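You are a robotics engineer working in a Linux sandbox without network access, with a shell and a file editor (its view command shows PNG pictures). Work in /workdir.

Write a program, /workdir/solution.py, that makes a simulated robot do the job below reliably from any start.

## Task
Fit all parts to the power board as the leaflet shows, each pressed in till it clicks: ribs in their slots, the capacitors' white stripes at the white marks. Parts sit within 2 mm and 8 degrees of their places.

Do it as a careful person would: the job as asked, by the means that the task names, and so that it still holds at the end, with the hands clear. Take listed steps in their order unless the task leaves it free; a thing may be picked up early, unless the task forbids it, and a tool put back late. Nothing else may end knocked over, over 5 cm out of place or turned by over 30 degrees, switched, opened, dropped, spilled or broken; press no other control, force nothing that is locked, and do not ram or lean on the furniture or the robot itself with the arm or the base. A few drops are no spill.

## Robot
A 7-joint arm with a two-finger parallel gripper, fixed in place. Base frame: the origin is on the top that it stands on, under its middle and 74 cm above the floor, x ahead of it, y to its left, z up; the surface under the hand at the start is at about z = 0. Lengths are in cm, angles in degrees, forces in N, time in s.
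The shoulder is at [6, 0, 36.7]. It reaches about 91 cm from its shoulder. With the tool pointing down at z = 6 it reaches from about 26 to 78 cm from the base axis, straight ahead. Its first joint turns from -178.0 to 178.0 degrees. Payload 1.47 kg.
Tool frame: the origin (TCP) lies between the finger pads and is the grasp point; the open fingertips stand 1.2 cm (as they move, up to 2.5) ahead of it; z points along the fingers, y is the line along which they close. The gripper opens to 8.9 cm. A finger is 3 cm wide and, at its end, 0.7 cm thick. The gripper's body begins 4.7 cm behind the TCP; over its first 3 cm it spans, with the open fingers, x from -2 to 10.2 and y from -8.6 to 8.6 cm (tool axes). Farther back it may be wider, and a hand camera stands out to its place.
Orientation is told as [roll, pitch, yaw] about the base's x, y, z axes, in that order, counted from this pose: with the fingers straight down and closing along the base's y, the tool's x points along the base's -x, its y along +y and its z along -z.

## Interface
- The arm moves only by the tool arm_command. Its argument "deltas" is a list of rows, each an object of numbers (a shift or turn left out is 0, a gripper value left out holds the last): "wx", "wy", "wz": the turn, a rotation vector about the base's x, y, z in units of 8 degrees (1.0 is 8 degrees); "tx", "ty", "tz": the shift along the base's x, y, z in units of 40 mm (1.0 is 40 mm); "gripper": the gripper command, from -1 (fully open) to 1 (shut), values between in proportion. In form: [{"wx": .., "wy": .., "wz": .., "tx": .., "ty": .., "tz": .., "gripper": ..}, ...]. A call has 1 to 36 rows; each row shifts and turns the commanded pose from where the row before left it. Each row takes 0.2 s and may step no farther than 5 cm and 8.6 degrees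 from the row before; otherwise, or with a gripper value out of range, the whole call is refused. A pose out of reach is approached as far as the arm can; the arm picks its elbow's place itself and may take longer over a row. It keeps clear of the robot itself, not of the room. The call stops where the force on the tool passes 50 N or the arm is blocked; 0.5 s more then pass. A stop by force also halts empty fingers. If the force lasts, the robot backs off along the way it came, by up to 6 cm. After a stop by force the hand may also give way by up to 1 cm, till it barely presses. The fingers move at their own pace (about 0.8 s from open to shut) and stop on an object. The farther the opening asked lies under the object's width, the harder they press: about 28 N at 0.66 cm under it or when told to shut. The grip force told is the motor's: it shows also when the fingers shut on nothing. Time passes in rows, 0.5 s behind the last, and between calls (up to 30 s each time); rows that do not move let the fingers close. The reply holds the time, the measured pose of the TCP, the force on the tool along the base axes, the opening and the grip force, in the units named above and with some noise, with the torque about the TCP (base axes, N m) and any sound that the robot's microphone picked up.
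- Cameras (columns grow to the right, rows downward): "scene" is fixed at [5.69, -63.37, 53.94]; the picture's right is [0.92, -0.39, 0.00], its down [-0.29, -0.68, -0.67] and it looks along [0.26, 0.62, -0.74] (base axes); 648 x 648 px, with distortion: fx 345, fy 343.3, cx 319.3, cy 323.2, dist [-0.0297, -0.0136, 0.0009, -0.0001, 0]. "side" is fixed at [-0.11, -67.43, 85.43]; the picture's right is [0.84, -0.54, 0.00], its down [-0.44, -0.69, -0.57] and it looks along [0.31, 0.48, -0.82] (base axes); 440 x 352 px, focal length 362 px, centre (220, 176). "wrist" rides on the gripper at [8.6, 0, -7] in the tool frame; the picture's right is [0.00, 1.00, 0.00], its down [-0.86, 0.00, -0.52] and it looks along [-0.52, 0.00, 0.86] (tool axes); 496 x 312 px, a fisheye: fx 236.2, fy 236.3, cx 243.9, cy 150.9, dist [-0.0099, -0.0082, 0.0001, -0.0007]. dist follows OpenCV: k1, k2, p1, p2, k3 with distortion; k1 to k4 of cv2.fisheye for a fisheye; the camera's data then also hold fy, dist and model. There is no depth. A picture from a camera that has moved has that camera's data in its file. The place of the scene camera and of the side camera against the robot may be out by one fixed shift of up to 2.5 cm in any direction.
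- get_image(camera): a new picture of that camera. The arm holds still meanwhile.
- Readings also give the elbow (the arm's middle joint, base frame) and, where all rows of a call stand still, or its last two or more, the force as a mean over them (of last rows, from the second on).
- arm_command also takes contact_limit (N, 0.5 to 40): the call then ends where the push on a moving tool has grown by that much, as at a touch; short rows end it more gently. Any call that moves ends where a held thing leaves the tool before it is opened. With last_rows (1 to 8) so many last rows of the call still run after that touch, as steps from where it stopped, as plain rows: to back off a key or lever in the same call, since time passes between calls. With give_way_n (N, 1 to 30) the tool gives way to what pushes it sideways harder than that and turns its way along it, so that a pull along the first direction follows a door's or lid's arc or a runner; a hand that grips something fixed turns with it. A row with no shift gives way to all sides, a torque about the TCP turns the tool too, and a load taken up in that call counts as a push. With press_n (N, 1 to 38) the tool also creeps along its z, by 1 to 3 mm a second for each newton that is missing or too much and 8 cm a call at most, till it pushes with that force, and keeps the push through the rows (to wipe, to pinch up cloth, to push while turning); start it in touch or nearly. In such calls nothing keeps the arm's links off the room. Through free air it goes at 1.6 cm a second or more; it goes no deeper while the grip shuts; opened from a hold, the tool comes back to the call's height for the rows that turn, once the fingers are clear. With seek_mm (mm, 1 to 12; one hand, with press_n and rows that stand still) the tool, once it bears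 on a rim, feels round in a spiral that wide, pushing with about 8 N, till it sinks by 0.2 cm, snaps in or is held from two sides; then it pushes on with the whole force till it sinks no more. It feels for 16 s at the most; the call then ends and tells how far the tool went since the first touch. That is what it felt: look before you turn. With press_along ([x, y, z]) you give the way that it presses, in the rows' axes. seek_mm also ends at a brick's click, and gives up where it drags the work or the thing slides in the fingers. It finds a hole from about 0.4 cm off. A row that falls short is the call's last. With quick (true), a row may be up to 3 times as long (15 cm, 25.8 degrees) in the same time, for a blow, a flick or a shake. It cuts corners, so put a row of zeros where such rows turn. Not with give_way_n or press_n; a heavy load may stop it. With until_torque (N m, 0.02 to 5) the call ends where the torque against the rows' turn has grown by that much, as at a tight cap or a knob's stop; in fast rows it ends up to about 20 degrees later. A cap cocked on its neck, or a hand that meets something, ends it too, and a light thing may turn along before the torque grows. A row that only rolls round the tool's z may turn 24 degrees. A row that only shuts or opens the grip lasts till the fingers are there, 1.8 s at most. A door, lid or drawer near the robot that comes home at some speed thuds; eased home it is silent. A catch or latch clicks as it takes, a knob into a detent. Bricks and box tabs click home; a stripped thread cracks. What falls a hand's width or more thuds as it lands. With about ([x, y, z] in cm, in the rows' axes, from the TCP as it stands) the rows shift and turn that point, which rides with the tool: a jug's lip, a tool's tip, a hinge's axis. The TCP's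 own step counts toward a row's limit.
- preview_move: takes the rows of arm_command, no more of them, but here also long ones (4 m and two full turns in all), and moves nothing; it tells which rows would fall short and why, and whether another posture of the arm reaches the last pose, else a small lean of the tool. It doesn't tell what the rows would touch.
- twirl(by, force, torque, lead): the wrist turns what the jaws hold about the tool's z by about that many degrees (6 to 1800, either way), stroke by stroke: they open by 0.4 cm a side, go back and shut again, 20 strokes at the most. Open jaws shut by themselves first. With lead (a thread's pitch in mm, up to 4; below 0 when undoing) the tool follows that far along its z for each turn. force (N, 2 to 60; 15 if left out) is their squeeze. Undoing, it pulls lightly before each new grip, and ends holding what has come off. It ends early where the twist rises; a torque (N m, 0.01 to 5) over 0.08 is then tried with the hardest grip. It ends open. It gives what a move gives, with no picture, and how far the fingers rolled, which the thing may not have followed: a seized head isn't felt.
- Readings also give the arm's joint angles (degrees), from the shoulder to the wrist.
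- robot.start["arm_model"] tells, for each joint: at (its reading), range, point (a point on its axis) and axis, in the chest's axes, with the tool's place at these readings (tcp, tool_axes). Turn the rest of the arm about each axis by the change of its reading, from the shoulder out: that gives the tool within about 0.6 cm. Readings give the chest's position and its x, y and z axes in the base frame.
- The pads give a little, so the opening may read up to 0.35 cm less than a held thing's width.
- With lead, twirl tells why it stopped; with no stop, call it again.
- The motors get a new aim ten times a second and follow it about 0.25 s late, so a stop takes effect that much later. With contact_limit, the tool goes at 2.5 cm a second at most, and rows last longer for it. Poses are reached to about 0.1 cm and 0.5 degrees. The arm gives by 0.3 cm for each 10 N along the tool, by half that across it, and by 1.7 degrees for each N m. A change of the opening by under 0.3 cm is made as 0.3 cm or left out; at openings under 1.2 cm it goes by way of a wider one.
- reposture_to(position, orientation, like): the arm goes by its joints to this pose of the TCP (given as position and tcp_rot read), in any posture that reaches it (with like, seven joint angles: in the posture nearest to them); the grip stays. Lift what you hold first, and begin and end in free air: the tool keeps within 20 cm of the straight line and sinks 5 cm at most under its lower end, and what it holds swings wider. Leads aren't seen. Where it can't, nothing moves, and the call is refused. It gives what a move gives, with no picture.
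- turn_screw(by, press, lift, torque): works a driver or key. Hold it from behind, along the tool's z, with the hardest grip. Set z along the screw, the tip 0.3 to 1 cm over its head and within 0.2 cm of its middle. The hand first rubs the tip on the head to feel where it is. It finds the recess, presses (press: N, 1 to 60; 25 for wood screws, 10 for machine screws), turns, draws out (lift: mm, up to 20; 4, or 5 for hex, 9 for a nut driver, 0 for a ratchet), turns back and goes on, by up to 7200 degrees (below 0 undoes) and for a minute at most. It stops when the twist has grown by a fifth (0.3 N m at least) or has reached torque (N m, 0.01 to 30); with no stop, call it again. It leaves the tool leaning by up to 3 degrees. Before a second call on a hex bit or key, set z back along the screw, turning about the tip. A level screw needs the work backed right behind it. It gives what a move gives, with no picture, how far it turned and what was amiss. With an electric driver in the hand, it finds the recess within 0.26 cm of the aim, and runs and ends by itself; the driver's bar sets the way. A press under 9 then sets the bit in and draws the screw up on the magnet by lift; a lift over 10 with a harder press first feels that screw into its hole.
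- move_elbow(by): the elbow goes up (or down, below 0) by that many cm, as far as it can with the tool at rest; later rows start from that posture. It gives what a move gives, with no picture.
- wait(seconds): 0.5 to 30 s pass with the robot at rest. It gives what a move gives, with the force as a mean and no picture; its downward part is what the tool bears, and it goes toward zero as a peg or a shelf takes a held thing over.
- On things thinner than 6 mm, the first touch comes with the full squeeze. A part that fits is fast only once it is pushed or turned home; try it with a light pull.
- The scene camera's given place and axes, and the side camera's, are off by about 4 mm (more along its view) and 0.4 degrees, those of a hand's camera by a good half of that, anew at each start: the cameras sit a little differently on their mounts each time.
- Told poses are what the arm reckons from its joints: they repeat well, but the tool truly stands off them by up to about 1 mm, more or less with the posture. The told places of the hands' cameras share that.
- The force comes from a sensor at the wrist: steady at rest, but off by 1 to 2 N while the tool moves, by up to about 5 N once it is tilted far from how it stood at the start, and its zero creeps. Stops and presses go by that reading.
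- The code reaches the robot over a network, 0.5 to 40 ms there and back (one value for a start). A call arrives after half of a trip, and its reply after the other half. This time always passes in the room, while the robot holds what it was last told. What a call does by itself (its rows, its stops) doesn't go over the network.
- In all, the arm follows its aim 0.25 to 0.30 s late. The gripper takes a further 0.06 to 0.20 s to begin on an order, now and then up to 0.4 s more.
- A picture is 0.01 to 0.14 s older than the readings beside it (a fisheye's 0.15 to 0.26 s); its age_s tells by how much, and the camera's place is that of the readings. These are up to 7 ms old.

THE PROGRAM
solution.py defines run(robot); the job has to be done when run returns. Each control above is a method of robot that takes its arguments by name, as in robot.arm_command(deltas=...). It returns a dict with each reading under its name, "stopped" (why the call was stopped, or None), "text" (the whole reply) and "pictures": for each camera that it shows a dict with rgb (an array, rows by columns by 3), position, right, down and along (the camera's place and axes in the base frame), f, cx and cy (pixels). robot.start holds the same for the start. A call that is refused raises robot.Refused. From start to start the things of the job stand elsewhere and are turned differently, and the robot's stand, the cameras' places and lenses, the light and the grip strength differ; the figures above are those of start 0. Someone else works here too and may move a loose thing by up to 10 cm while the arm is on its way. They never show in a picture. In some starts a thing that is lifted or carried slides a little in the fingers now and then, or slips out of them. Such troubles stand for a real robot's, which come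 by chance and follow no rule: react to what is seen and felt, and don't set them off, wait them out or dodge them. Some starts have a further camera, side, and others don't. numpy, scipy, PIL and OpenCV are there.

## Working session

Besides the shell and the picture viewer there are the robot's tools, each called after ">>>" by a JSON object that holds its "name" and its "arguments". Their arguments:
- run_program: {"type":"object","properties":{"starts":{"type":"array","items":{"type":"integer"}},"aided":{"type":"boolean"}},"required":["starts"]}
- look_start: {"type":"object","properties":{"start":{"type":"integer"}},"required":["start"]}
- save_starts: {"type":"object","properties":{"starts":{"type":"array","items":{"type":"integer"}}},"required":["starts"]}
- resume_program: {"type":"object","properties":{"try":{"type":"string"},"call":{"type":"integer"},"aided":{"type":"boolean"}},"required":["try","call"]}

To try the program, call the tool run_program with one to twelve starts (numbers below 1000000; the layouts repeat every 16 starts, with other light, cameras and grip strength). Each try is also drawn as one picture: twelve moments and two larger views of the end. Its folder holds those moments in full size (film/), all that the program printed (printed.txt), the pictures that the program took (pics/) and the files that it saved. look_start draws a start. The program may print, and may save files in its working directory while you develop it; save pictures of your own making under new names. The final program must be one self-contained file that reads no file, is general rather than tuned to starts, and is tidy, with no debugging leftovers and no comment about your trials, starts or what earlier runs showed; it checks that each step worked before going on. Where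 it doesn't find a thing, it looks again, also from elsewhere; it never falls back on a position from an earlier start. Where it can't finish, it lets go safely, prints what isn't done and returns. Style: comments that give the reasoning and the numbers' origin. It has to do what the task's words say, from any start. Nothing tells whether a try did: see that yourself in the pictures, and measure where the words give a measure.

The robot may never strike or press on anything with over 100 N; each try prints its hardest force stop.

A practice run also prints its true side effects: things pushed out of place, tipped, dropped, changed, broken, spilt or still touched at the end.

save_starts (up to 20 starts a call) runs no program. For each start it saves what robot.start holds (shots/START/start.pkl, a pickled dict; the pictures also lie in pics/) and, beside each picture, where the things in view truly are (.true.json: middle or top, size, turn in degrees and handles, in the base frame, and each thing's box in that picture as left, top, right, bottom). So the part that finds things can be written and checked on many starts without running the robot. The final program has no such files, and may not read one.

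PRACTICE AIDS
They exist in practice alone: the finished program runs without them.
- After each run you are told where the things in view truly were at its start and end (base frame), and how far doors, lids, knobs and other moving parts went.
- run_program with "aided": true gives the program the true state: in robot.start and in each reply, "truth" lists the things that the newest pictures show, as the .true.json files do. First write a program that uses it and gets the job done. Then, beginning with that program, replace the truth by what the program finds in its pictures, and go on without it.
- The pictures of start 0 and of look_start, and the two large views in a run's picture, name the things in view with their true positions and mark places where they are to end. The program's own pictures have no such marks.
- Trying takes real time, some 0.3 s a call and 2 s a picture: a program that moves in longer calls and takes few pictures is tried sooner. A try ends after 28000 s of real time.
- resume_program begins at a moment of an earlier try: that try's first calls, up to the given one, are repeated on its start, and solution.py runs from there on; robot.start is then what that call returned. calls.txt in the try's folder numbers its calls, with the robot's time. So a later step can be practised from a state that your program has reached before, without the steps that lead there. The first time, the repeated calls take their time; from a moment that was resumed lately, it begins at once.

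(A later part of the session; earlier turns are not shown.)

```bash
cd /workdir/dev; cat src/50_bench.py
```

```text
# ---------------------------------------------------------------------------- bench

# The robot's own stand, its foot and the pole on the stand (from the scene camera).
STAND = [box((-15, 14.3), (-13.4, 22), (0, 10.5), BLACK), tube(6, 0, (0, 30), 7.5, WHITE),
         tube(-12, 17, (0, 90), 6, BLACK)]
# Places to look over, in the board's frame: along it, and further round where that isn't enough.
ALONG = [(-30, 3, 0), (-11, -7, 0), (11, -7, 0), (30, 3, 0)]
ROUND = [(38, 14, 0), (25, -22, 0), (0, -25, 0), (-30, -22, 0), (-38, 16, 0)]
OURS = 55       # no part lies further than this from the board's middle


class Goal:
    """Where a part is to go: on the table or into a fixture's socket. final: to be pressed home."""

    def __init__(self, T, cost=0.0, fixture=None, socket=None, final=False):
        self.T, self.cost, self.fixture, self.socket, self.final = T, cost, fixture, socket, final


class Bench:
    """What is known of the table and the things on it."""

    def __init__(self, arm, eye):
        self.arm, self.eye = arm, eye
        self.places, self.leaflets, self.wall = {}, [], []
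        self.parts, self.blobs = [], []
        self.examined, self.examined_before = [], []        # places, since the last look round and before it
        self.table = self.bare = self.clutter = None        # two masks and a height, over PLAN

    def solids(self, without=None):
        """What may hide a thing in a picture."""
        fixtures = [moved(fixture.solids, T) for fixture, T in self.places.items() if fixture is not without]
        parts = [moved(part.kind.solids, part.T) for part in self.parts if part is not without]
        return sum(fixtures + parts, STAND[:1] + self.leaflets)

    def room(self, without=()):
        """What the hand must keep clear of. Till the leaflets are found they may be anywhere."""
        if self.clutter is None:
            return Room(STAND + [tube(6, 0, (0, 27), 95, WHITE)])
        fixtures = [moved(fixture.hull, T) for fixture, T in self.places.items()]
        parts = [moved(part.kind.solids, part.T) for part in self.parts if part not in without]
        # Over the board's own green and black, a faint blob is as a rule only the board.
        blobs = [blob.solid for blob in self.blobs if blob.real and blob not in without
                 and (blob.strength > 0.45 or not self.over_board(blob.place))]
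        return Room(sum(fixtures + parts, STAND + self.leaflets + self.wall + blobs), self.clutter)

    def over_board(self, place):
        return np.all(np.abs(carry(inverse(self.places[BOARD]), place)[:2]) < (13.4, 8.1))

    def loose(self):
        return [part for part in self.parts if not part.socket]

    def nest_at(self, place, kinds):
        """The nest or socket at a place, for one of these kinds, or None."""
        nests = (Goal(T @ socket.seat, 0, fixture, socket) for fixture, T in self.places.items()
                 for socket in fixture.sockets if socket.kind in kinds)
        return next((nest for nest in nests if across(nest.T[:3, 3], place) < 1.3), None)

    def find_board(self):
        """Swing round the robot, nearest first, till a picture shows the board."""
        shoulder, room = self.arm.chain.shoulder, self.room()
        here = heading(self.arm.tool[:3, 3] - shoulder)
        for radius in (38, 52):
            for azimuth in sorted(range(-105, 106, 35), key=lambda a: abs(a - here)):
                place = shoulder * [1, 1, 0] + turn(Z, azimuth) @ X * radius
                view = self.eye.overlook(place, room, furthest=48)
                view.gain = TABLE[1] / np.percentile(view.rgb[..., 1], 70)
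                board, _, agreement = find_fixture(BOARD, [view], across(PLAN, place) < 28)
                if agreement > 0.38:        # the board gives 0.5 and more, other things under 0.3
                    self.eye.gain = table_gain([view], board)
                    return board
        raise Trouble("the board isn't to be seen")

    def overlook(self, board, places):
        places, room = carry(board, places), self.room()
        if across(places[0], self.arm.tool[:3, 3]) > across(places[-1], self.arm.tool[:3, 3]):
            places = places[::-1]
        return [self.eye.overlook(place, room) for place in places]

    def survey(self):
        """Find the board, the leaflets, the blocks and where parts seem to be. The camera's
        mount is measured now, while the board is bare and so just like its model."""
        board = self.find_board()
        views = self.overlook(board, ALONG)
        self.eye.gain = table_gain(views, board)
        for view in views:
            view.gain = self.eye.gain
        nearest = sorted(views, key=lambda view: apart(view.T, board)[0])[:2]
        self.places[BOARD] = board = levelled(fit_fixture(BOARD, nearest, board)[0].T)
        leaflets = [T for T, contrast in find_leaflets(views, board) if contrast > 0.2]
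        self.leaflets = [solid for T in leaflets for solid in moved(LEAFLET, T)]
        # The leaflets stand with their backs to a wall.
        back = max([carry(inverse(board), T[:3, 3])[1] for T in leaflets] + [12]) + 19.5
        self.wall = moved([box(110, (back, back + 8), (0, 90), WHITE)], board)
        self.take_stock(views)      # roughly, to keep clear of things
        close, room = [], self.room()
        for x in (-5, 5, 5, -5):
            close.append(self.eye.look_at(carry(board, (x, 0, 3)), room, close, distances=(22, 27)))
        self.places = {BOARD: self.eye.calibrate(close, board, self.solids(without=BOARD))}
        for view in views + close:
            view.T = view.told @ self.eye.mount
        blocks = self.take_stock(views)
        self.blobs = self.sightings(views + close, board[:3, 3], OURS)
        for block in blocks:
            self.examine_block(block)

    def search(self):
        """Look over the whole table again, for something that isn't where it was or is missing."""
        for block in self.take_stock(self.overlook(self.places[BOARD], ALONG + ROUND)):
            self.examine_block(block)

    def take_stock(self, views):
        """Find the table, blobs and blocks in views from above; gives the blocks in new places."""
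        board, fresh = self.places[BOARD], []
        x, y, _ = np.moveaxis(carry(inverse(board), PLAN), -1, 0)
        beside = (np.abs(x) < 45) & (y > -28) & (y < 18) & ((np.abs(x) > 18) | (y < -13))
        # In its place a block scores well over these; the two share one plate, so the plainer goes last.
        for block, enough in ((CARD_BLOCK, 0.8), (RING_BLOCK, 0.65)):
            T, likeness, agreement = find_fixture(block, views, beside, self.solids(without=block))
            known = block in self.places and np.all(np.less(apart(T, self.places[block]), (0.6, 3)))
            if likeness + agreement > enough and not known:
                self.places[block] = T
                fresh.append(block)
            if block in self.places:
                beside &= across(PLAN, self.places[block][:3, 3]) > 12
        self.map_table(views)
        self.blobs = self.sightings(views, board[:3, 3], OURS)
        self.examined, self.examined_before = [], self.examined_before + self.examined
        # Another job's things begin 38 cm from the board. The furthest are tall, and as grey as the table.
        far = across(PLAN, board[:3, 3])
        self.clutter = np.where(far > OURS, 10, 4.5 * ((far > 38) & ~self.bare))
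        for T, radius in [(T, 13) for T in self.places.values()] + [(part.T, 5) for part in self.parts]:
            self.clutter[across(PLAN, T[:3, 3]) < radius] = 0
        return fresh

    def map_table(self, views):
        """The table is the hull of its larger bare patches."""
        self.bare = bare_table(views)
        regions, _ = ndimage.label(self.bare)
        sizes = np.bincount(regions.ravel()) * PLAN_CELL ** 2
        self.bare &= sizes[regions] > 150
        self.table = np.zeros(self.bare.shape, np.uint8)
        if self.bare.any():
            cv2.fillConvexPoly(self.table, cv2.convexHull(cv2.findNonZero(np.uint8(self.bare))), 1)

    def sightings(self, views, centre, radius):
        def unreadable(hue):        # from afar, the board's sockets and their shade run together
            return self.leaflets + (moved(BOARD.frame, self.places[BOARD]) if hue == "black" and radius == OURS else [])

        return [blob for blob in sightings(views, self.solids(), unreadable, centre, radius)
                if across(blob.place, centre) < radius - 1 and self.table[plan_cell(blob.place)]]

    def examine_block(self, block):
        views, room, centre = [], self.room(), carry(self.places[block], 2 * Z)
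        for _ in range(3):
            views.append(self.eye.look_at(centre, room, views, distances=(21, 26, 31)))
        self.places[block] = levelled(fit_fixture(block, views, self.places[block], self.solids(without=block))[0].T)
        self.digest(views, centre, 14)
        self.places[block] = levelled(fit_fixture(block, views, self.places[block], self.solids(without=block))[0].T)
        for part in self.loose():
            if block is CARD_BLOCK and across(part.T[:3, 3], centre) < 9 and part.sure and lean(part.T[:3, 2]) < 1:
                part.studied = True

    def examine(self, place, radius):
        """Look at a place from three sides, and from more while a part there is in doubt.
        What has only been seen from further off may have been misread, and is made out anew."""
        self.examined.append(place)
        for part in self.loose():
            part.sure &= across(part.T[:3, 3], place) > 2.5
        views, room, ends = [], self.room(), ()
        for count in range(1, 7):
            views.append(self.eye.look_at(place, room, views, sides=ends, within=44))
            if count >= 3:
                self.digest(views[-4:], place, radius)
                there = [part for part in self.loose() if across(part.T[:3, 3], place) < 2.5]
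                unknown = [blob for blob in self.blobs if blob.real and across(blob.place, place) < 2.5]
                if all(part.sure for part in there) and (there or not unknown or count > 3):
                    break
                # Which way round a part lies shows best at its ends.
                ends = [sign * part.T[:3, 2] for part in there if lean(part.T[:3, 2]) > 45 for sign in (-1, 1)]
        self.clutter[bare_table(views) & (across(PLAN, place) < 14) & (self.clutter < 10)] = 0
        for part in there:
            part.studied = True
            if part.kind is CAPACITOR and lean(part.T[:3, 2]) < 20:
                part.T = self.read_stripe(part)

    def read_stripe(self, part):
        """An upright capacitor's pose, with its turn taken from a picture that faces the stripe."""
        facing, views = part.T[:3, :3] @ unit(Z - Y), []
        spinning = belief([0.3, 0.3, 0.3, 0.05, 0.05, 30], part.T[:3, :3])
        starts = [part.T @ pose(yaw=yaw) for yaw in (0, -25, 25)]
        for _ in range(3):
            views.append(self.eye.look_at(part.T[:3, 3], self.room(), views, sides=[facing], within=18))
            matches = watching(views[-1:], CAPACITOR, part.T, self.solids(without=part), 0.05, 0.5)
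            fit = min((align(matches, T, CLOSING_IN[1:], (T, spinning)) for T in starts), key=lambda fit: fit.left)
            if fit.share < FITS:
                return pose(part.T[:3, 3], fit.T[:3, :3])
        raise Trouble("the capacitor's stripe can't be made out")

    def digest(self, views, centre, radius):
        """Bring what is known round a place up to date with close views of it."""
        doubtful, tried = [], []
        for part in self.loose():
            if across(part.T[:3, 3], centre) < radius - 1:
                fit = self.refit(part, views, 0.5) if part.sure else None
                if fit is None or fit.share > FITS and fit.area > 8 or apart(fit.T, part.T)[0] > 0.7:
                    self.parts.remove(part)
                    doubtful.append(part)
                elif fit.share < FITS:
                    part.T = fit.T
        for _ in range(3):
            blobs, found = self.sightings(views, centre, radius), []
            for blob in blobs:
                blob.real = blob.strength > (0.36 if blob.hue == "black" else 0.15)     # seen close, parts give more
                if blob.real and all(across(blob.place, place) > 2 for place in tried):
                    part = self.make_out(blob, views, doubtful)
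                    tried.append(blob.place if part is None else part.T[:3, 3])
                    if part is not None:
                        self.parts.append(part)
                        found.append(part)
            for part in found:      # each fits better once its neighbours are known
                part.T = self.refit(part, views, 0.3).T
                self.clutter[across(PLAN, part.T[:3, 3]) < 5] = 0
            if not found:
                break
        for part in doubtful:       # in a socket of its own colour, a part makes no plain blob
            if self.over_board(part.T[:3, 3]) and all(apart(part.T, other.T)[0] > 2 for other in self.parts):
                fit = self.refit(part, views, 0.5)
                if fit.share < FITS + 0.12 and fit.area > 6 and apart(fit.T, part.T)[0] < 0.9:
                    self.parts.append(Part(part.kind, fit.T, True))
        self.blobs = blobs + [blob for blob in self.blobs if across(blob.place, centre) > radius - 1
                              and all(across(blob.place, part.T[:3, 3]) > 2 for part in self.loose())]

    def make_out(self, blob, views, doubtful):
        """The part that a blob is, or None. A nest there says what to try first, and the
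        parts that were thought to be there are tried too."""
        kinds, others = [kind for kind in KINDS if kind.hue == blob.hue], self.solids()
        views = [view for view in views if view.inside(view.project(blob.place), 25)]
        if len(views) < 2:
            return None
        nest = self.nest_at(blob.place, kinds)
        before = [(part.kind, part.T) for part in doubtful
                  if part.kind in kinds and across(part.T[:3, 3], blob.place) < 2]
        readings = [recognise(views, [nest.socket.kind], [(nest.socket.kind, nest.T)], others)] if nest else []
        for way in (Outline, Match):
            if not any(share < FITS for _, share in readings):
                guesses = rough_guesses(views, kinds, blob.place, others, way) + before
                readings.append(recognise(views, kinds, guesses, others))
        part, share = min(readings, key=lambda reading: reading[1])
        apart_from_all = all(apart(part.T, other.T)[0] > 1.2 for other in self.parts)
        return part if share < FITS + 0.07 and apart_from_all else None

    def refit(self, part, views, doubt):
        """Fit a part that is within about doubt cm of its pose; level, if it rests flat."""
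        matches = watching(views, part.kind, part.T, self.solids(without=part), 0.06, doubt + 0.2)
        prior = belief(doubt * np.array([1, 1, 1, 15, 15, 15]))
        fit = align(matches, part.T, (1, 1, 0.5, 0, 0, 0), (part.T, prior))
        nest = self.nest_at(fit.T[:3, 3], [part.kind])
        level = steadied(part.kind, fit.T, nest.socket.floor[2, 3] if nest else 0)
        return fit if level is None else align(matches, level, (0, 0, 0), (level, FLAT + belief([1, 1, 1, 9, 9, 9])))

    def spots(self, room, count=3):
        """Places on the bare table, with room round them, that the arm reaches with ease."""
        free = self.bare & (room.height(PLAN) == 0)
        space = ndimage.distance_transform_edt(free) * PLAN_CELL
        costs = np.abs(across(PLAN, self.arm.chain.shoulder) - 46) / 10 + np.maximum(8 - space, 0) / 2
        far = across(PLAN, self.places[BOARD][:3, 3])       # further off, the table isn't well known
        costs += far / 40 + 100 * ((space < 3.5) | (far > 38))
        costs += np.maximum(carry(inverse(self.places[BOARD]), PLAN)[..., 1], 0) / 10     # towards the leaflets
        spots = []
        while len(spots) < count and costs.min() < 100:
            spots.append((PLAN.reshape(-1, 3)[costs.argmin()], costs.min()))
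            costs[across(PLAN, spots[-1][0]) < 10] = 100
        return spots
```

```bash
cd /workdir/dev; cat src/35_eye.py; cat src/45_parts.py; cat lg.py; cat xlog.py
```

```text
def looking(target, distance, yaw, slant, above=0.0):
    """The tool pose whose camera sees a point from a distance, along a line that runs towards
    yaw and is slant off the vertical, `above` degrees over the picture's middle."""
    sight = turn(Z, yaw) @ turn(Y, -slant) @ -Z
    R = turn(Z, yaw) @ turn(Y, 31 - slant - above) @ DOWN       # the camera leans in by 31 degrees
    return pose(np.asarray(target) - distance * sight - R @ CAMERA[:3, 3], R)


class Eye:
    """The hand's camera, with what has been found out about its colours and its mount."""

    def __init__(self, arm):
        self.arm, self.gain, self.mount = arm, 1.0, np.eye(4)

    def snap(self):
        view = View(self.arm.robot.get_image(camera="wrist")["pictures"]["wrist"], self.mount, self.gain)
        width = self.arm.width
        view.hand = moved(finger_solids(width, width) + bulk_solids(width)[:5], self.arm.tool)
        return view

    def overlook(self, place, room, furthest=56):
        """A picture of a place from 43 cm up, where the hand passes over the leaflets."""
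        foot = self.arm.chain.shoulder * [1, 1, 0]
        out = (place - foot) * [1, 1, 0]
        tools, costs = [], []
        for radius, twist in itertools.product(np.linspace(38, furthest, 4), range(-90, 91, 30)):
            camera = foot + radius * unit(out) + 43 * Z
            tool = looking(place, np.linalg.norm(place - camera), heading(-out) + twist, 0, 2)
            tilt = np.cross(-Z, unit(place - camera))
            tools.append(shifted(nudged(pose(), np.r_[0, 0, 0, tilt]) @ shifted(tool, -place), place))
            costs.append(abs(radius - np.linalg.norm(out)) / 12 + abs(twist) / 150)
        return self.look_from(np.array(tools), np.array(costs), room)

    def look_at(self, target, room, earlier=(), distances=(17, 22, 28), sides=(), within=0):
        """A close picture of a point, from as new a side as the room and the arm allow;
        if sides are given, from within so many degrees of one of these directions."""
        options = np.array([(distance, yaw, slant, above) for distance in distances for yaw in range(0, 360, 20)
                            for slant, above in ((8, 8), (22, 8), (38, 8), (38, -8), (52, -8))])
        tools = np.array([looking(target, *option) for option in options])
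        sights = (tools @ CAMERA)[:, :3, 3] - target
        costs = (options[:, 0] - distances[0]) / 6 + np.abs(options[:, 2] - 38) / 30 + (options[:, 3] < 0) / 3
        for view in earlier:
            costs += 6 * np.maximum(1 - between(sights, view.T[:3, 3] - target) / 65, 0)
        if len(sides):
            costs += np.maximum(np.min([between(sights, side) for side in sides], 0) - within, 0) / 3
        on_sight = target + sights[:, None] * np.linspace(0.25, 1, 10)[:, None]
        unhidden = np.all(on_sight[..., 2] > room.height(on_sight, 0.9), 1)
        return self.look_from(tools[unhidden], costs[unhidden], room)

    def look_from(self, tools, costs, room):
        """A picture from one of these poses: the cheapest, counting the arm's effort."""
        ranked = []
        for n in sorted(np.flatnonzero(room.takes_hand(tools, WIDEST, WIDEST, 1.3)), key=lambda n: costs[n]):
            if len(ranked) >= 12 and costs[n] > min(ranked)[0] - 0.3:
                break
            effort = self.arm.chain.best(tools[n], room, self.arm.joints, step=8.0)[1]
            if np.isfinite(effort):
                ranked.append((costs[n] + effort / 2, n))
        self.arm.opening = WIDEST
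        for _, n in sorted(ranked)[:6]:
            try:
                self.arm.travel(tools[n], room)
                return self.snap()
            except Trouble as trouble:
                print("No view from there:", trouble)
        raise Trouble("can't get a view")

    def calibrate(self, views, board, others):
        """Find the camera's mount: the one with which all views agree on the board's pose."""
        for within in (1.3, 0.8, 0.4, 0):
            priors = belief([10, 10, 0.03, 0.1, 0.1, 100]), belief([0.3, 0.3, 0.3, 0.4, 0.4, 0.4])
            H = np.kron(np.diag([1, 0]), priors[0]) + np.kron(np.diag([0, 1]), priors[1])
            g = np.r_[priors[0] @ offset(levelled(board), board), priors[1] @ offset(np.eye(4), self.mount)]
            for view in views:
                view.T = view.told @ self.mount
                match = Match(view, BOARD, board, others, slack=0.5 + within)
                start = match.slid_into_place(board, within) if within else board
                fit = align([match], start, np.linspace(1, 0, 6), edges_only=True)
                # The arm's own reckoning adds an error to each view.
                weight = np.linalg.inv(np.linalg.inv(fit.H + np.eye(6)) + np.linalg.inv(RECKONING))
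                # A camera that sits further one way sees the board further the other way.
                R, lever = view.T[:3, :3], np.cross(board[:3, 3] - view.T[:3, 3], np.eye(3))
                J = np.hstack([np.eye(6), -np.block([[R, lever @ R], [0 * R, R]])])
                H, g = H + J.T @ weight @ J, g + J.T @ weight @ offset(fit.T, board)
            change = np.linalg.solve(H, g)
            board, self.mount = nudged(board, change[:6]), nudged(self.mount, change[6:])
        return board


RECKONING = belief([0.04, 0.04, 0.04, 0.08, 0.08, 0.08])


# --------------------------------------------------------------------- finding parts

class Blob:
    """Something of a part's colour that hasn't been made out."""

    def __init__(self, hue, place, strength):
        self.hue, self.place, self.strength = hue, place, strength
        self.solid = tube(*place[:2], (0, max(place[2] + 2, 3)), 2.4, GREY)
        self.real = strength > (0.2 if hue == "black" else 0.08)        # shadows pass for a weak black


class Part:
    """A part. sure: what it is and which way round are beyond doubt. studied: it's known well
    enough to be taken. doubted: how often a last look hasn't borne that out. socket: the
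    one that it has been pressed into."""

    def __init__(self, kind, T, sure):
        self.kind, self.T, self.sure = kind, T, sure
        self.studied, self.doubted, self.socket = False, 0, None


def sightings(views, known, unreadable, centre, radius):
    """Blobs, strongest first: where the views agree on a colour that no known solid explains.

    unreadable(hue) gives the solids before which that colour means nothing.
    """
    cell, model = 0.4 if radius < 20 else 0.6, Model(known)
    span = np.arange(-radius, radius, cell)
    points = centre * [1, 1, 0] + np.stack(np.meshgrid(span, span, np.arange(0.4, 6.8, cell), indexing="ij"), -1)
    votes, counts = np.zeros((2, len(HUES)) + points.shape[:3], np.float32)
    for view in views:
        whole, image = Patch(view), blur(view.image, 0.7)
        depth, faces = whole.render(model, np.eye(4))
        pixel = view.sample(np.arange(depth.size).reshape(depth.shape), points, 0)
        seen = view.open_sight().ravel()[pixel]
        seen &= np.linalg.norm(points - whole.origin, axis=-1) < depth.ravel()[pixel]
        per_cm = view.focal[0] / max(whole.origin[2], 12)
        for n, hue in enumerate(HUES):
            explained = hue_mask(model.colours, hue)[faces] & (faces >= 0)
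            explained = grow(explained | np.isfinite(whole.depth_of(unreadable(hue))), 1 + 0.25 * per_cm)
            coloured = hue_mask(image, hue) & ~explained
            coloured = ~grow(~grow(coloured, 0.5 * per_cm), 0.5 * per_cm)       # over ribs, lids and sheen
            telling = seen & ~explained.ravel()[pixel]
            votes[n] += telling & coloured.ravel()[pixel]
            counts[n] += telling
    blobs, shares = [], dict(zip(HUES, votes / (counts + 0.4)))
    shares["green"] = np.maximum(shares["green"], shares.pop("pure green"))
    for hue, share in shares.items():
        filled = ndimage.gaussian_filter(share ** 3, 0.7 / cell, mode="constant")
        peaks = (filled == ndimage.maximum_filter(filled, int(3 / cell))) & (filled > 0.04)
        blobs += [Blob(hue, place, strength) for place, strength in zip(points[peaks], filled[peaks])]
    return sorted(blobs, key=lambda blob: -blob.strength)


def watching(views, model, T, others, cell, slack=0.3, way=Match):
    """Matches for the views that show the pose T, in cells of about that size (cm)."""
    views = [view for view in views if view.inside(view.project(T[:3, 3]), 8)]
    steps = [max(1, round(cell * view.focal[0] / apart(view.T, T)[0])) for view in views]
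    return [way(view, model, T, others, step, 1 + (step > 1 or cell < 0.06), slack) for view, step in zip(views, steps)]


def alike(kind, A, B):
    """Whether two poses come to the same. A lying capacitor may roll as it likes, and
    which end of a terminal block is its top is settled by screws_seen."""
    if kind is CAPACITOR and lean(A[:3, 2]) > 45:
        return A[:3, 2] @ B[:3, 2] > 0.85
    same = [pose()] + [pose(yaw=180)] * kind.twofold + [END_OVER_END] * (kind in TERMINALS)
    return min(apart(A, B @ other)[1] for other in same) < 30


END_OVER_END = pose(rotation=turn(Y, 180))


def screws_seen(views, kind, T, others):
    """Above 0 where T has a terminal block's screws at the right end, below 0 if at the other.

    The least green fifth of an end is 0.2 as green as the rest with screws, 0.85 without.
    """
    strip = np.stack(np.meshgrid(np.linspace(-1, 1, 15) * (kind.half[0] - 0.25), np.linspace(-0.3, 0.3, 5), 1.5), -1)
    evidence = 0
    for view in views:
        facing = unit(view.T[:3, 3] - T[:3, 3]) @ T[:3, 2]
        points = carry(T, strip.reshape(-1, 3) * np.sign(facing))
        front = view.sample(Patch(view).depth_of(others + view.hand), points, 0)
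        if abs(facing) > 0.35 and np.all(front > np.linalg.norm(points - view.T[:3, 3], axis=1) - 0.3):
            r, g, b = np.moveaxis(blur(view.image, 0.5), -1, 0)
            least, most = np.percentile(view.sample((2 * g - r - b) / (r + g + b + 20), points), (20, 85))
            if most > 0.25:
                evidence += np.sign(facing) * (abs(facing) - 0.25) * (0.58 - max(least, 0) / most)
    return evidence


RESTING = [turn(Z, yaw) @ face for yaw in range(0, 360, 30)
           for face in (turn(X, 0), turn(X, 90), turn(X, -90), turn(X, 180), turn(Y, 90), turn(Y, -90))]
SPINS = {CAPACITOR: [turn(Z, yaw) @ turn(X, flip) for yaw in range(0, 360, 20) for flip in (0, 180)],
         CHOKE: [turn(Y, roll) for roll in range(0, 360, 30)]}
FITS = 0.48     # a part in its true pose has a share of 0.1 to 0.45, in a false one mostly over 0.55


def improve(guesses, matches, softens):
    """Align each guess (kind, pose); gives the distinct results as (kind, fit), best first."""
    fits, distinct = [], []
    for kind, T in guesses:
        for match in matches:
            match.model = kind
        fit = align(matches, T, softens)
        fit.left += 4 * max(-0.3 - carry(fit.T, kind.points)[:, 2].min(), 0)     # nothing sinks into the table
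        fits.append((kind, fit))
    for kind, fit in sorted(fits, key=lambda f: f[1].left):
        if not any(kind is other and alike(kind, fit.T, kept.T) for other, kept in distinct):
            distinct.append((kind, fit))
    return distinct


def leading(fits, count):
    return [(kind, fit.T) for kind, fit in fits[:count]]


def rough_guesses(views, kinds, place, others, way):
    """The likeliest kinds and poses near a place, from every way that they could rest."""
    anything = Kind("part", (2.7, 2.7, 2.3), kinds[0].hue, [tube(0, 0, (-2.3, 2.3), 2.7, GREY)], (0, 0, 0))
    matches = watching(views, anything, pose(place), others, 0.25, 0.5, way)
    guesses = [(kind, pose((*place[:2], max(place[2], np.abs(R[2]) @ kind.half)), R))
               for kind in kinds for R in RESTING]
    fits = improve(guesses, matches, (2, 1, 0.5))
    return leading(improve(leading(fits, 14), matches, np.repeat((1, 0.5, 0), 3)), 3)


def recognise(views, kinds, guesses, others):
    """The first guess has the outline right, but the part may be any way round within it.
    Gives the part that explains the views best and its share, or 1 if it can't be real."""
    kind, T = guesses[0]
    guesses = guesses + [(other, T @ pose(kind.core - R @ other.core, R))
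                         for other in kinds if np.abs(other.half - kind.half).max() < 0.6
                         for R in SPINS.get(other, QUARTER_TURNS)
                         if abs(np.abs(R[2]) @ other.half - kind.half[2]) < 0.7]
    matches = [m for way in (Match, Outline) for m in watching(views, kind, T, others, 0.14, 0.6, way)]
    fits = improve(leading(improve(guesses, matches, (0.5, 0)), 4), matches, (0.5, 0, 0, 0, 0))
    kind, T = leading(fits, 1)[0]
    sure = len(fits) == 1 or fits[1][1].left > fits[0][1].left + 0.4
    if kind in TERMINALS:
        screws = screws_seen(views, kind, T, others)
        T, sure = T if screws > 0 else T @ END_OVER_END, sure and abs(screws) > 0.07
    fit = align(watching(views, kind, T, others, 0.07), T, (0.5, 0, 0, 0))
    # A deep shadow or another black thing can pass for a relay, but never fits as sharply.
    real = -0.5 < fit.T[2, 3] < 8.5 and (fit.edges > 0.72 and fit.share < 0.38 if kind is RELAY else fit.edges > 0.3)
    return Part(kind, fit.T, sure and fit.share < FITS and fit.area > 6), fit.share if real else 1


def steadied(kind, T, floor):
    """The pose made exactly level, if it's within a fit's error of resting flat on the floor
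    (a lying choke or card never does), else None."""
    k = np.abs(T[2, :3]).argmax()
    up, height = T[:3, k] * np.sign(T[2, k]), kind.half[k]
    if kind is CAPACITOR and k < 2:
        up = unit(Z - T[2, 2] * T[:3, 2])
    if lean(up) > 5 or abs(T[2, 3] - floor - height) > 0.3 or k < 2 and kind in (CHOKE, *CARDS):
        return None
    return nudged(T, np.r_[0, 0, floor + height - T[2, 3], np.cross(up, Z)])


UNTURNED = belief([0.5, 0.5, 0.5, 0.05, 0.05, 0.05])
CLOSING_IN = (2, 1, 1, 0.5, 0, 0, 0)


def weighed(view, believed, seen, spread):
    """The shift from a believed place, whose covariance is spread, that one picture warrants;
    and how far the two lie apart across the line of sight. Along that line a picture tells next
    to nothing: a part that looks 3 % small seems 0.4 cm further off."""
    sight, shift = unit(believed - view.T[:3, 3]), seen - believed
    noise = 0.08 ** 2 * np.eye(3) + 0.6 ** 2 * np.outer(sight, sight)
    return spread @ np.linalg.solve(spread + noise, shift), np.linalg.norm(np.cross(sight, shift))
from t_util import *
from fake import Fake
KN={k.name:k for k in KINDS}
_c={}
def L(run):
    if run not in _c: _c[run]=pickle.load(open('/workdir/runs/%s/log.pkl'%run,'rb'))
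    return _c[run]
def view(run,n,mount=None):
    tag,p,reply,truth,st=L(run)[n]; p=dict(p); p['rgb']=cv2.imdecode(p['rgb'],1)
    v=View(p,st['mount'] if mount is None else mount,st['gain']); w=reply['gripper_width']
    v.hand=moved(finger_solids(w,w)+bulk_solids(w)[:5],st['tool']); v.tag,v.truth,v.st,v.reply,v.n=tag,truth,st,reply,n
    return v
_r=None
def bench(run,n):
    st=L(run)[n][4]; r=Fake(0,st['joints']); a=Arm(r); e=Eye(a); b=Bench(a,e); e.gain,e.mount=st['gain'],st['mount']
    a.tool=a.aim=st['tool']; a.width=L(run)[n][2]['gripper_width']
    b.places={f:st['places'][f.name] for f in(BOARD,RING_BLOCK,CARD_BLOCK) if f.name in st['places']}
    b.leaflets=[Solid(T,s.half,s.colour) for T,s in zip(st['leaflets'],LEAFLET*2)]; b.wall=[Solid(st['wall'],(110,4,45),WHITE)] if len(st['wall']) else []
    for name,T,sure,so in st['parts']:
        p=Part(KN[name],T,sure); p.socket=None if so is None else BOARD.sockets[so]; b.parts.append(p)
    for h,pl,s,real in st['blobs']:
        x=Blob(h,pl,s); x.real=real; b.blobs.append(x)
    t=[np.pad(x,(len(PLAN)-len(x))//2) for x in pickle.load(open('/workdir/runs/%s/table.pkl'%run,'rb'))]
    b.bare,b.table=t[:2]; b.clutter=t[2] if len(t)>2 else np.zeros(PLAN.shape[:2])
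    return b
def near(v,kind,T):
    c=[t for t in v.truth if t['name']==kind.name]
    return min(c,key=lambda t:np.linalg.norm(T[:3,3]-t['centre'])) if c else None
def mid(kind,T): return carry(T,(0,.1*(kind.rib is not None),0))
def trueT(v,kind,T):
    "T with the true centre (and true yaw if upright)"
    t=near(v,kind,T); R=T[:3,:3]
    if t['tilt']<=1:
        y=t['yaw']
        if kind.twofold and abs((heading(T[:3,0])-y+180)%360-180)>90: y+=180
        R=turn(Z,y)
    return pose(np.array(t['centre'])-R@(0,.1*(kind.rib is not None),0),R)
def crop(v,c,r=60,sc=3):
    u,w=v.project(c).astype(int); im=cv2.copyMakeBorder(v.image.clip(0,255).astype(np.uint8),r,r,r,r,0)[max(w,0):max(w,0)+2*r,max(u,0):max(u,0)+2*r,::-1]
    return cv2.resize(im,None,fx=sc,fy=sc,interpolation=cv2.INTER_CUBIC)
def M(ims,cols=2,sc=1): mont(ims,'/workdir/v/m.png',cols,sc)
import pickle, time, traceback, sys, builtins
np.set_printoptions(suppress=True,precision=2,linewidth=250)
LOG=[]; ST={'reply':{},'job':None,'truth':[],'t0':time.time(),'f':None}
def desc(T): return '%s%s'%(np.round(T[:3,3],2),np.round(Rotation.from_matrix(T[:3,:3]).as_euler('xyz',degrees=True),1))
def say(*a): builtins.print('%4.0f'%ST['reply'].get('time_s',0),*a,file=ST['f'],flush=True)
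def print(*a): say('!!',*a); ST['bad']=ST.get('bad',0)+1
_note=Arm.note
def note(self,reply):
    ST['reply']={k:v for k,v in reply.items() if k not in('pictures','truth')}; _note(self,reply)
    h=[l for l in reply['text'].splitlines() if l.startswith('heard')]
    if h and ST['f']: say('   ',h[0])
    if ST['f'] and reply['stopped'] and 'force on the tool has grown' not in reply['stopped'] and not any(w in reply['stopped'] for w in ('sank','felt','spiral','changed by as much')): say('   STOP',reply['stopped'][:110],'/'.join(f.name for f in traceback.extract_stack()[-9:-1] if f.name!='g'))
Arm.note=note
def state():
    j=ST['job']; b=j.bench; h=j.hand
    return dict(places={f.name:T for f,T in b.places.items()},parts=[(p.kind.name,p.T.copy(),p.sure,p.socket and BOARD.sockets.index(p.socket)) for p in b.parts],
      blobs=[(x.hue,x.place,x.strength,x.real) for x in b.blobs],held=h.part and h.part.kind.name,hold=h.hold,mount=b.eye.mount,gain=b.eye.gain,leaflets=[s.T for s in b.leaflets],wall=b.wall and b.wall[0].T,tool=j.arm.tool,joints=j.arm.joints)
def _logged(self):
    o=self.arm.robot.get_image(camera="wrist"); p=o["pictures"]["wrist"]; ST['truth']=o.get('truth',[])
    names=[f.name for f in traceback.extract_stack()[-8:-1] if f.name!='g']
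    q=dict(p); q['rgb']=cv2.imencode('.png',p['rgb'])[1]
    LOG.append(('/'.join(names),q,ST['reply'],ST['truth'],state()))
    view=View(p,self.mount,self.gain); w=self.arm.width
    view.hand=moved(finger_solids(w,w)+bulk_solids(w)[:5],self.arm.tool); view.n=len(LOG)-1
    return view
Eye.snap=_logged
def terr(kind,T,axes=np.eye(3)):
    c=[t for t in ST['truth'] if t['name']==kind.name]
    if not c: return ''
    tr=min(c,key=lambda t:np.linalg.norm(T[:3,3]-t['centre'])); mid=carry(T,(0,.1*(kind.rib is not None),0))
    ya=(heading(T[:3,0])-tr['yaw']+180)%360-180
    if kind.twofold: ya=(ya+90)%180-90
    return 'ERR%s tilt %.0f/%d yaw %.0f'%((mid-tr['centre'])@axes,lean(T[:3,2]),tr['tilt'],ya)
def wrap(cls,name,before=None,after=None):
    f=getattr(cls,name)
    def g(self,*a,**k):
        s=before(self,*a,**k) if before else None
        r=f(self,*a,**k)
        if after: after(self,r,s,*a,**k)
        return r
    setattr(cls,name,g)
REF=False
def intool(h,first=False):
    c=[t for t in ST['truth'] if t['name']==h.part.kind.name]
    if not c: return ''
    T=h.arm.tool@h.hold; tr=min(c,key=lambda t:np.linalg.norm(T[:3,3]-t['centre'])); p=carry(inverse(h.arm.tool),tr['centre'])
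    if first: ST['p0']=p
    d=p-ST['p0']
    return 'SLID%s'%d if np.linalg.norm(d)>.3 else ''
def dm(m):
    t0,t1=m.part.T@m.G,m.goal.T@m.G
    return '%s at %s cost %.1f w %.1f mg %.2f lean %.0f->%.0f %s %s'%(m.part.kind.name,m.part.T[:3,3].round(0),m.cost,m.width,m.margin,lean(-t0[:3,2]),lean(-t1[:3,2]),m.goal.fixture.name[-10:] if m.goal.fixture else 'table%s'%m.goal.T[:2,3].round(0),'FINAL' if m.goal.final else 'up' if m.goal.T[2,2]>.9 else 'lying')
wrap(Hand,'grasp',lambda s,m:say('TAKE',dm(m)),lambda s,r,b,m:(REF and s.eye.snap(),say('  took w %.2f grip %.0f'%(s.arm.width,ST['reply']['grip_force']))))
wrap(Hand,'last_look',None,lambda s,r,b,p:say('  hover #%d moved %s'%(len(LOG)-1,r),terr(p.kind,shifted(p.T,r))))
wrap(Hand,'slide',lambda s,x:say('SLIDE',desc(x.first),x.last[:3,3],x.opening),lambda s,r,_,x:say('  slid to',s.arm.tool[:3,3]))
FITLOG=[]
_align=align
def align(*a,**k):
    f=_align(*a,**k); FITLOG.append(f); del FITLOG[:-8]; return f
def _ch(s,r,b,v):
    f=min(FITLOG[:4],key=lambda f:f.left); t=FITLOG[4]
    say('  hold #%d sh %.2f e %.2f tip %.0f gain %.2f d %s'%(v.n,f.share,f.edges,apart(t.T,s.arm.tool@b)[1],t.left/max(f.left,1e-6),(offset(s.hold,b)*[1,1,1,57,57,57])[[0,2,4]]),terr(s.part.kind,s.arm.tool@s.hold),'SLID' if s.doubt else '')
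wrap(Hand,'check_hold',lambda s,v:(FITLOG.clear(),s.hold)[1],_ch)
def _cs(s,r,b,v,g): say('  socket d %s e %.2f'%(r[:2,3]-g.T[:2,3],max(f.edges for f in FITLOG[-2:])))
wrap(Hand,'check_socket',None,_cs)
def off():
    h=ST['job'].hand; a=h.arm
    return 'f %s off %s'%((a.force-a.zero).round(0),(a.tool@h.hold)[:3,3]-ST['T'][:3,3] if h.part else a.tool[:3,3])
def _ap(s,r,b,g): ST['T']=r; say('  touch',off(),'' if 'force on' in (s.arm.stopped or '') else (s.arm.stopped or 'no stop')[:60])
wrap(Hand,'approach',None,_ap)
def _pr(s,r,b,force,**k):
    if force>1: say('  seek %d'%k['seek_mm'] if k else '  press',off(),(r or 'None')[17:45])
wrap(Arm,'press',None,_pr)
_fo=Arm.follow
def follow(self,*a,**k):
    r=_fo(self,*a,**k)
    if ST.get('bear') is not None: ST['bear'].append((self.force-self.zero,self.tool))
    return r
Arm.follow=follow
def _b0(s,*a): ST['bear']=[]; return s.tool
def _b1(s,r,b,force,low):
    tr,ST['bear']=ST['bear'],None
    say('  bear','' if ST['job'].hand.part else 'TIP',' '.join('%.0f@%.2f'%(f[2],T[2,3]-low) for f,T in tr),'side N %.0f drift %.2f rot %.1f'%(max(np.hypot(*f[:2]) for f,T in tr),max(across(T[:3,3],b[:3,3]) for f,T in tr),max(apart(T,b)[1] for f,T in tr)))
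wrap(Arm,'bear_down',_b0,_b1)
wrap(Hand,'let_go',lambda s:s.part and say('  let go at',(s.arm.tool@s.hold)[:3,3],'f',s.arm.force.round(0)))
def _ex(s,r,b,place,rad):
    say('EXAMINE',np.round(place),'#%d-%d'%(b,len(LOG)-1),' | '.join('%s%s %s'%(p.kind.name[:5],'' if p.sure else '?',terr(p.kind,p.T)) for p in s.loose() if across(p.T[:3,3],place)<3),[(x.hue[:3],round(float(x.strength),2)) for x in s.blobs if x.real and across(x.place,place)<8])
wrap(Bench,'examine',lambda s,p,r:len(LOG),_ex)
wrap(Bench,'read_stripe',None,lambda s,r,b,p:say('  stripe #%d turned %.1f'%(len(LOG)-1,apart(r,p.T)[1]),terr(p.kind,r)))
def _sv(s,r,b): say('SURVEY #%d'%len(LOG),'mount',desc(s.eye.mount),[desc(T) for T in s.places.values()],'leaf',[desc(x.T) for x in s.leaflets[1::2]],[p.kind.name[:3]+'?'*(not p.sure) for p in s.loose()],'real %.0f'%(time.time()-ST['t0']))
wrap(Bench,'survey',None,_sv); wrap(Bench,'search',None,_sv)
wrap(Hand,'press_home',None,lambda s,r,b,p:say('  press_home',p.kind.name,r))
def _in(s,r,b):
    for p in s.bench.parts:
        if p.socket: say('FINAL',p.kind.name,terr(p.kind,s.bench.places[BOARD]@p.socket.seat))
wrap(Job,'inspect',None,_in)
def _fill(s,r,b,*a):
    if len(LOG)>800 or ST['reply']['time_s']>3600: raise RuntimeError('too long')
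wrap(Job,'examine',None,_fill)
wrap(Job,'fill',lambda s,so:say('SOCKET',BOARD.sockets.index(so),so.kind.name,'real %.0f'%(time.time()-ST['t0'])))
_init=Job.__init__
def init(s,robot): _init(s,robot); ST['job']=s
Job.__init__=init
_run=run
def run(robot):
    ST['f']=open('log.txt','w'); ST['t0']=time.time()
    try: _run(robot)
    except BaseException: say(traceback.format_exc()[-1500:]); builtins.print('CRASH')
    finally:
        j=ST['job']
        m='END fitted %d troubles %d sim %.0f real %.0f'%(sum(bool(p.socket) for p in j.bench.parts),ST.get('bad',0)-1,ST['reply']['time_s'],time.time()-ST['t0']); say(m); builtins.print(m)
        pickle.dump(LOG,open('log.pkl','wb')); pickle.dump((j.bench.bare,j.bench.table,j.bench.clutter),open('table.pkl','wb'))
_fl=Job.fill
def _fill2(s,so):
    try: return _fl(s,so)
    except Trouble as t:
        print('GIVEN UP',t); s.empty_hand(); ST.setdefault('gave',[]).append(so); return Part(FUSE_20,pose(),False)
Job.fill=_fill2

_es=Job.empty_sockets
Job.empty_sockets=lambda s:[so for so in _es(s) if so not in ST.get('gave',[])]
```

```bash
cd /workdir/runs; grep -n -B8 -A14 "slipped" 025_start57/log.txt | cut -c1-220 | head -70; echo; grep -n -B8 -A14 "slipped" 025_start48/log.txt | cut -c1-220 | head -50; grep -c slipped 0*_start*/log.txt | grep -v ":0"
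```

```text
021_start31/log.txt:1
023_start42/log.txt:1
025_start63/log.txt:1
```

```bash
cd /workdir/runs; grep -n "thud\|heard" 0{16,17,23,25}_start*/log.txt | grep -v "snap" | cut -c1-160 | head -60; ls 025_start57; head -5 025_start57/calls.txt
```

```text
023_start42/log.txt:107: 709     heard: thud
025_start48/log.txt:112: 666     heard: thud
025_start57/log.txt:24: 218     heard: thud, thud, thud
025_start59/log.txt:252:1246     heard: thud
calls.txt
film
film.png
log.pkl
log.txt
pics
printed.txt
solution.py
table.pkl
1 1.8 s reposture_to
2 2.8 s arm_command
3 2.8 s get_image
4 7.2 s reposture_to
5 8.8 s reposture_to
```

```bash
cd /workdir/runs; sed -n 12,40p 025_start57/log.txt | cut -c1-240; awk '$2>195 && $2<225' 025_start57/calls.txt; echo; sed -n 100,130p 025_start48/log.txt | cut -c1-240;  awk '$2>640 && $2<675' 025_start48/calls.txt
```

```text
 162     heard: snap
 164   bear  9@0.76 15@0.73 20@0.64 18@0.20 3@0.20 side N 4 drift 0.03 rot 0.5
 164   let go at [38.82 40.19  4.9 ] f [0. 3. 3.]
 173   stripe #21 turned 1.4 ERR[-0.05 -0.02 -0.05] tilt 0/0 yaw -1
 173 SOCKET 1 capacitor real 390
 187 EXAMINE [32. 66.  1.] #22-24 capac ERR[-0.1  -0.09 -0.05] tilt 90/90 yaw 90 []
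 187 TAKE capacitor at [32. 67.  1.] cost 7.8 w 2.9 mg 0.40 lean 45->45 ring nests up
 205   hover #25 moved [ 0.04 -0.11 -0.  ] ERR[-0.06 -0.2  -0.05] tilt 90/90 yaw 90
 209   took w 3.01 grip 28
 217    STOP the held thing left the tool; the commanded pose is now the measured one fill/set_down/enter/approach/travel/<genexpr>/swing
 217 !! capacitor: the held thing left the tool; the commanded pose is now the measured one
 217   let go at [32.8  58.88 10.18] f [-1. -0.  0.]
 218     heard: thud, thud, thud
 231 EXAMINE [33. 59.  4.] #26-28  []
 251 EXAMINE [25. 70.  1.] #29-31 capac ERR[-0.02 -0.02 -0.02] tilt 90/90 yaw -90 []
 251 TAKE capacitor at [25. 70.  1.] cost 10.0 w 2.9 mg 0.60 lean 15->15 table[11. 46.] lying
 259   hover #32 moved [-0.05 -0.06  0.  ] ERR[-0.06 -0.07 -0.02] tilt 90/90 yaw -90
 264   took w 3.01 grip 28
 272   hold #33 sh 0.72 e 0.57 tip 15 gain 0.88 d [0. 0. 0.] ERR[-0.   -0.    0.02] tilt 90/90 yaw -165 
 276   touch f [-0. -0.  1.] off [-0.03  0.01 -0.  ] 
 276   let go at [10.97 45.51  1.49] f [-1. -0.  0.]
 291 EXAMINE [11. 46.  1.] #34-36 capac ERR[ 0.04 -0.08 -0.01] tilt 90/90 yaw 0 []
 291 TAKE capacitor at [11. 45.  1.] cost 7.9 w 2.9 mg 0.40 lean 45->45 ring nests up
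 302   hover #37 moved [ 0.06  0.05 -0.  ] ERR[ 0.09 -0.03 -0.01] tilt 90/90 yaw 0
 307   took w 2.95 grip 28
 310    STOP stopped in row 5: the held thing left the tool; the commanded pose is now the measured one fill/set_down/enter/approach/travel/follow/follow
 310 !! capacitor: stopped in row 5: the held thing left the tool; the commanded pose is now the measured one
 310   let go at [11.06 45.36 11.89] f [ 1.  1. -0.]
 328 EXAMINE [11. 45.  2.] #38-40 capac ERR[ 0.01 -0.18  0.04] tilt 90/90 yaw -1 []
102 200.1 s arm_command
103 201.3 s reposture_to
104 203.3 s reposture_to
105 204.7 s arm_command
106 204.8 s get_image
107 205.8 s arm_command
108 208.1 s arm_command
109 209.3 s arm_command
110 211.3 s arm_command
111 212.8 s arm_command
112 214.7 s reposture_to
113 216.7 s reposture_to
114 217.8 s arm_command
115 219.4 s arm_command
116 221.1 s arm_command
117 222.5 s reposture_to
118 223.5 s arm_command
119 223.5 s get_image

 599   socket d [0.01 0.09] e 0.74
 603   touch f [ 0. -0. -0.] off [ 0.03 -0.04  0.94] 
 605   press f [-2.  1. 10.] off [-0.07 -0.03  0.5 ] 
 612     heard: snap
 613   bear  9@0.66 15@0.62 23@0.49 20@0.07 3@0.07 side N 3 drift 0.05 rot 0.6
 613   let go at [ 38.8  -32.32   4.82] f [ 2. -2.  3.]
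 620   stripe #71 turned 0.4 ERR[-0.01 -0.01  0.  ] tilt 0/1 yaw 0
 620 SOCKET 4 ring choke real 939
 643 EXAMINE [54.  1.  1.] #72-74 ring  ERR[-0.   -0.05 -0.02] tilt 94/93 yaw -1 []
 643 TAKE ring choke at [54.  1.  1.] cost 11.0 w 3.4 mg 0.40 lean 49->45 table[  7. -46.] up
 654   hover #75 moved [-0.08 -0.05 -0.  ] ERR[-0.08 -0.11 -0.02] tilt 94/93 yaw -1
 658   took w 3.68 grip 28
 666     heard: thud
 666    STOP the held thing left the tool; the commanded pose is now the measured one fill/set_down/enter/approach/travel/<genexpr>/swing
 666 !! ring choke: the held thing left the tool; the commanded pose is now the measured one
 666   let go at [ 63.55 -14.13  32.7 ] f [-0. -1.  1.]
 684 EXAMINE [ 64. -14.  28.] #76-78  []
 718 EXAMINE [ 32. -69.   2.] #79-82  [('bla', 0.52), ('cop', 0.44)]
 749 EXAMINE [ 30. -79.   2.] #83-85 drive ERR[  1.43 -25.56  -0.95] tilt 91/0 yaw -69 [('bla', 0.57), ('bla', 0.45), ('cop', 0.42), ('cop', 0.24), ('cop', 0.21)]
 796 EXAMINE [22. 17.  4.] #86-88  []
 821 SURVEY #98 mount [ 0.08  0.21 -0.56][-0.2  0.3 -0.1] ['[ 34.11 -29.    -0.  ][  0.   -0.  -90.2]', '[ 22.63 -53.74  -0.  ][   0.     0.  -120.4]', '[32.78 -5.26 -0.  ][  0.    0.  -90.1]'] leaf ['[ 64.83 -28.9   13.25][  0.    0.  -90.
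 842 EXAMINE [ 34. -29.   4.] #98-100  []
 891 EXAMINE [ 31. -70.   2.] #101-104  [('cop', 0.42), ('bla', 0.38)]
 935 SURVEY #114 mount [ 0.08  0.21 -0.56][-0.2  0.3 -0.1] ['[ 34.11 -29.    -0.  ][  0.   -0.  -90.2]', '[ 22.63 -53.74  -0.  ][   0.     0.  -120.4]', '[32.78 -5.26 -0.  ][  0.    0.  -90.1]'] leaf ['[ 64.83 -28.9   13.25][  0.    0.  -90
 956 EXAMINE [ 34. -29.   4.] #114-116  []
1005 EXAMINE [ 31. -70.   2.] #117-120  [('cop', 0.42), ('bla', 0.4)]
1005 !! ring choke: it's nowhere to be seen
1048 SURVEY #130 mount [ 0.08  0.21 -0.56][-0.2  0.3 -0.1] ['[ 34.11 -29.    -0.  ][  0.   -0.  -90.2]', '[ 22.63 -53.74  -0.  ][   0.     0.  -120.4]', '[32.78 -5.26 -0.  ][  0.    0.  -90.1]'] leaf ['[ 64.83 -28.9   13.25][  0.    0.  -90
1069 EXAMINE [ 34. -29.   4.] #130-132  []
1120 EXAMINE [ 31. -73.   1.] #133-136  [('bla', 0.55), ('yel', 0.37), ('cop', 0.36), ('cop', 0.18)]
1245 EXAMINE [ 31. -79.   3.] #137-142 orang? ERR[ 11.33 -24.77   0.76] tilt 75/2 yaw 66 [('bla', 0.58), ('cop', 0.47), ('red', 0.45), ('red', 0.26), ('cop', 0.24)]
380 641.2 s reposture_to
381 643.0 s arm_command
382 643.0 s get_image
383 649.0 s arm_command
384 651.0 s reposture_to
385 652.4 s reposture_to
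386 654.5 s arm_command
387 654.6 s get_image
388 655.6 s arm_command
389 657.4 s arm_command
390 658.5 s arm_command
391 660.5 s arm_command
392 664.3 s arm_command
393 665.6 s reposture_to
394 666.8 s arm_command
395 668.4 s arm_command
396 670.1 s arm_command
397 671.7 s reposture_to
398 673.5 s reposture_to
399 674.5 s arm_command
400 674.5 s get_image
```

```bash
cd /workdir/runs; sed -n 103,114p 023_start42/log.txt | cut -c1-240; echo; sed -n 247,258p 025_start59/log.txt | cut -c1-240; echo;  grep -B6 -A6 slipped 025_start63/log.txt | cut -c1-240; echo; grep -c "SLID$" 025_start*/log.txt 023_start*/log.txt
```

```text
 684 EXAMINE [34. 36.  1.] #83-85 capac ERR[-0.01 -0.17  0.03] tilt 90/90 yaw -1 []
 684 TAKE capacitor at [35. 36.  2.] cost 8.0 w 2.9 mg 0.40 lean 45->45 ring nests up
 698   hover #86 moved [ 0.14  0.04 -0.  ] ERR[ 0.14 -0.13  0.03] tilt 90/90 yaw -1
 703   took w 2.96 grip 28
 709     heard: thud
 709    STOP the held thing left the tool; the commanded pose is now the measured one fill/set_down/enter/approach/travel/<genexpr>/swing
 709 !! capacitor: the held thing left the tool; the commanded pose is now the measured one
 709   let go at [62.35 32.83 20.72] f [-1.  0.  0.]
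 724 EXAMINE [62. 33.  4.] #87-89  []
 740 EXAMINE [60. 42.  2.] #90-92 capac ERR[-0.1  -0.06  0.04] tilt 90/90 yaw -1 []
 740 TAKE capacitor at [60. 42.  2.] cost 7.5 w 2.9 mg 0.40 lean 60->30 ring nests up
 754   hover #93 moved [-0.11 -0.02 -0.  ] ERR[-0.21 -0.08  0.04] tilt 90/90 yaw -1

1201 SOCKET 13 short terminal block real 1597
1215 EXAMINE [ 44. -16.   1.] #123-125 short ERR[ 0.14  0.05 -0.05] tilt 90/90 yaw -1 []
1215 TAKE short terminal block at [ 44. -16.   1.] cost 11.3 w 2.2 mg 0.40 lean 45->45 table[52. -6.] up
1234   hover #126 moved [-0.11 -0.01  0.  ] ERR[ 0.03  0.04 -0.05] tilt 90/90 yaw -1
1238   took w 2.24 grip 28
1246     heard: thud
1246    STOP the held thing left the tool; the commanded pose is now the measured one fill/set_down/enter/approach/travel/<genexpr>/swing
1246 !! short terminal block: the held thing left the tool; the commanded pose is now the measured one
1246   let go at [51.5  -6.02 17.09] f [0. 0. 1.]
1262 EXAMINE [52. -6.  1.] #127-129  []
1279 EXAMINE [59. -2.  1.] #130-132 short ERR[ 0.13  0.07 -0.04] tilt 90/90 yaw -1 []
1279 TAKE short terminal block at [59. -2.  1.] cost 9.1 w 2.2 mg 0.60 lean 60->30 table[52. -6.] up

 812 EXAMINE [52. -1.  1.] #94-96 ring  ERR[ 0.22 -0.08  0.05] tilt 95/93 yaw -0 []
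 812 TAKE ring choke at [52. -1.  1.] cost 9.6 w 3.4 mg 0.40 lean 50->45 table[52. -1.] up
 824   hover #97 moved [-0.19  0.02 -0.  ] ERR[ 0.03 -0.06  0.05] tilt 95/93 yaw -0
 829   took w 3.67 grip 28
 838    STOP stopped in row 5: the held thing left the tool; the commanded pose is now the measured one fill/set_down/enter/approach/travel/follow/follow
 838 !! ring choke: stopped in row 5: the held thing left the tool; the commanded pose is now the measured one
 848 !! Can't put it there: it has slipped out
 848   let go at [51.91 -0.94  2.38] f [0. 0. 0.]
 863 EXAMINE [52. -1.  1.] #99-101  []
 877 EXAMINE [58.  4.  1.] #102-104 ring  ERR[ 0.3  -0.2   0.09] tilt 95/93 yaw -1 []
 877 TAKE ring choke at [58.  4.  1.] cost 10.6 w 3.8 mg 0.60 lean 6->0 table[52. -1.] lying
 887   hover #105 moved [-0.    0.04  0.  ] ERR[ 0.3  -0.17  0.09] tilt 95/93 yaw -1
 892   took w 3.81 grip 27

025_start48/log.txt:2
025_start49/log.txt:0
025_start51/log.txt:0
025_start53/log.txt:0
025_start54/log.txt:0
025_start57/log.txt:2
025_start58/log.txt:0
025_start59/log.txt:0
025_start60/log.txt:0
025_start61/log.txt:0
025_start62/log.txt:0
025_start63/log.txt:2
023_start32/log.txt:2
023_start35/log.txt:2
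023_start38/log.txt:2
023_start42/log.txt:0
023_start45/log.txt:0
023_start47/log.txt:2
```

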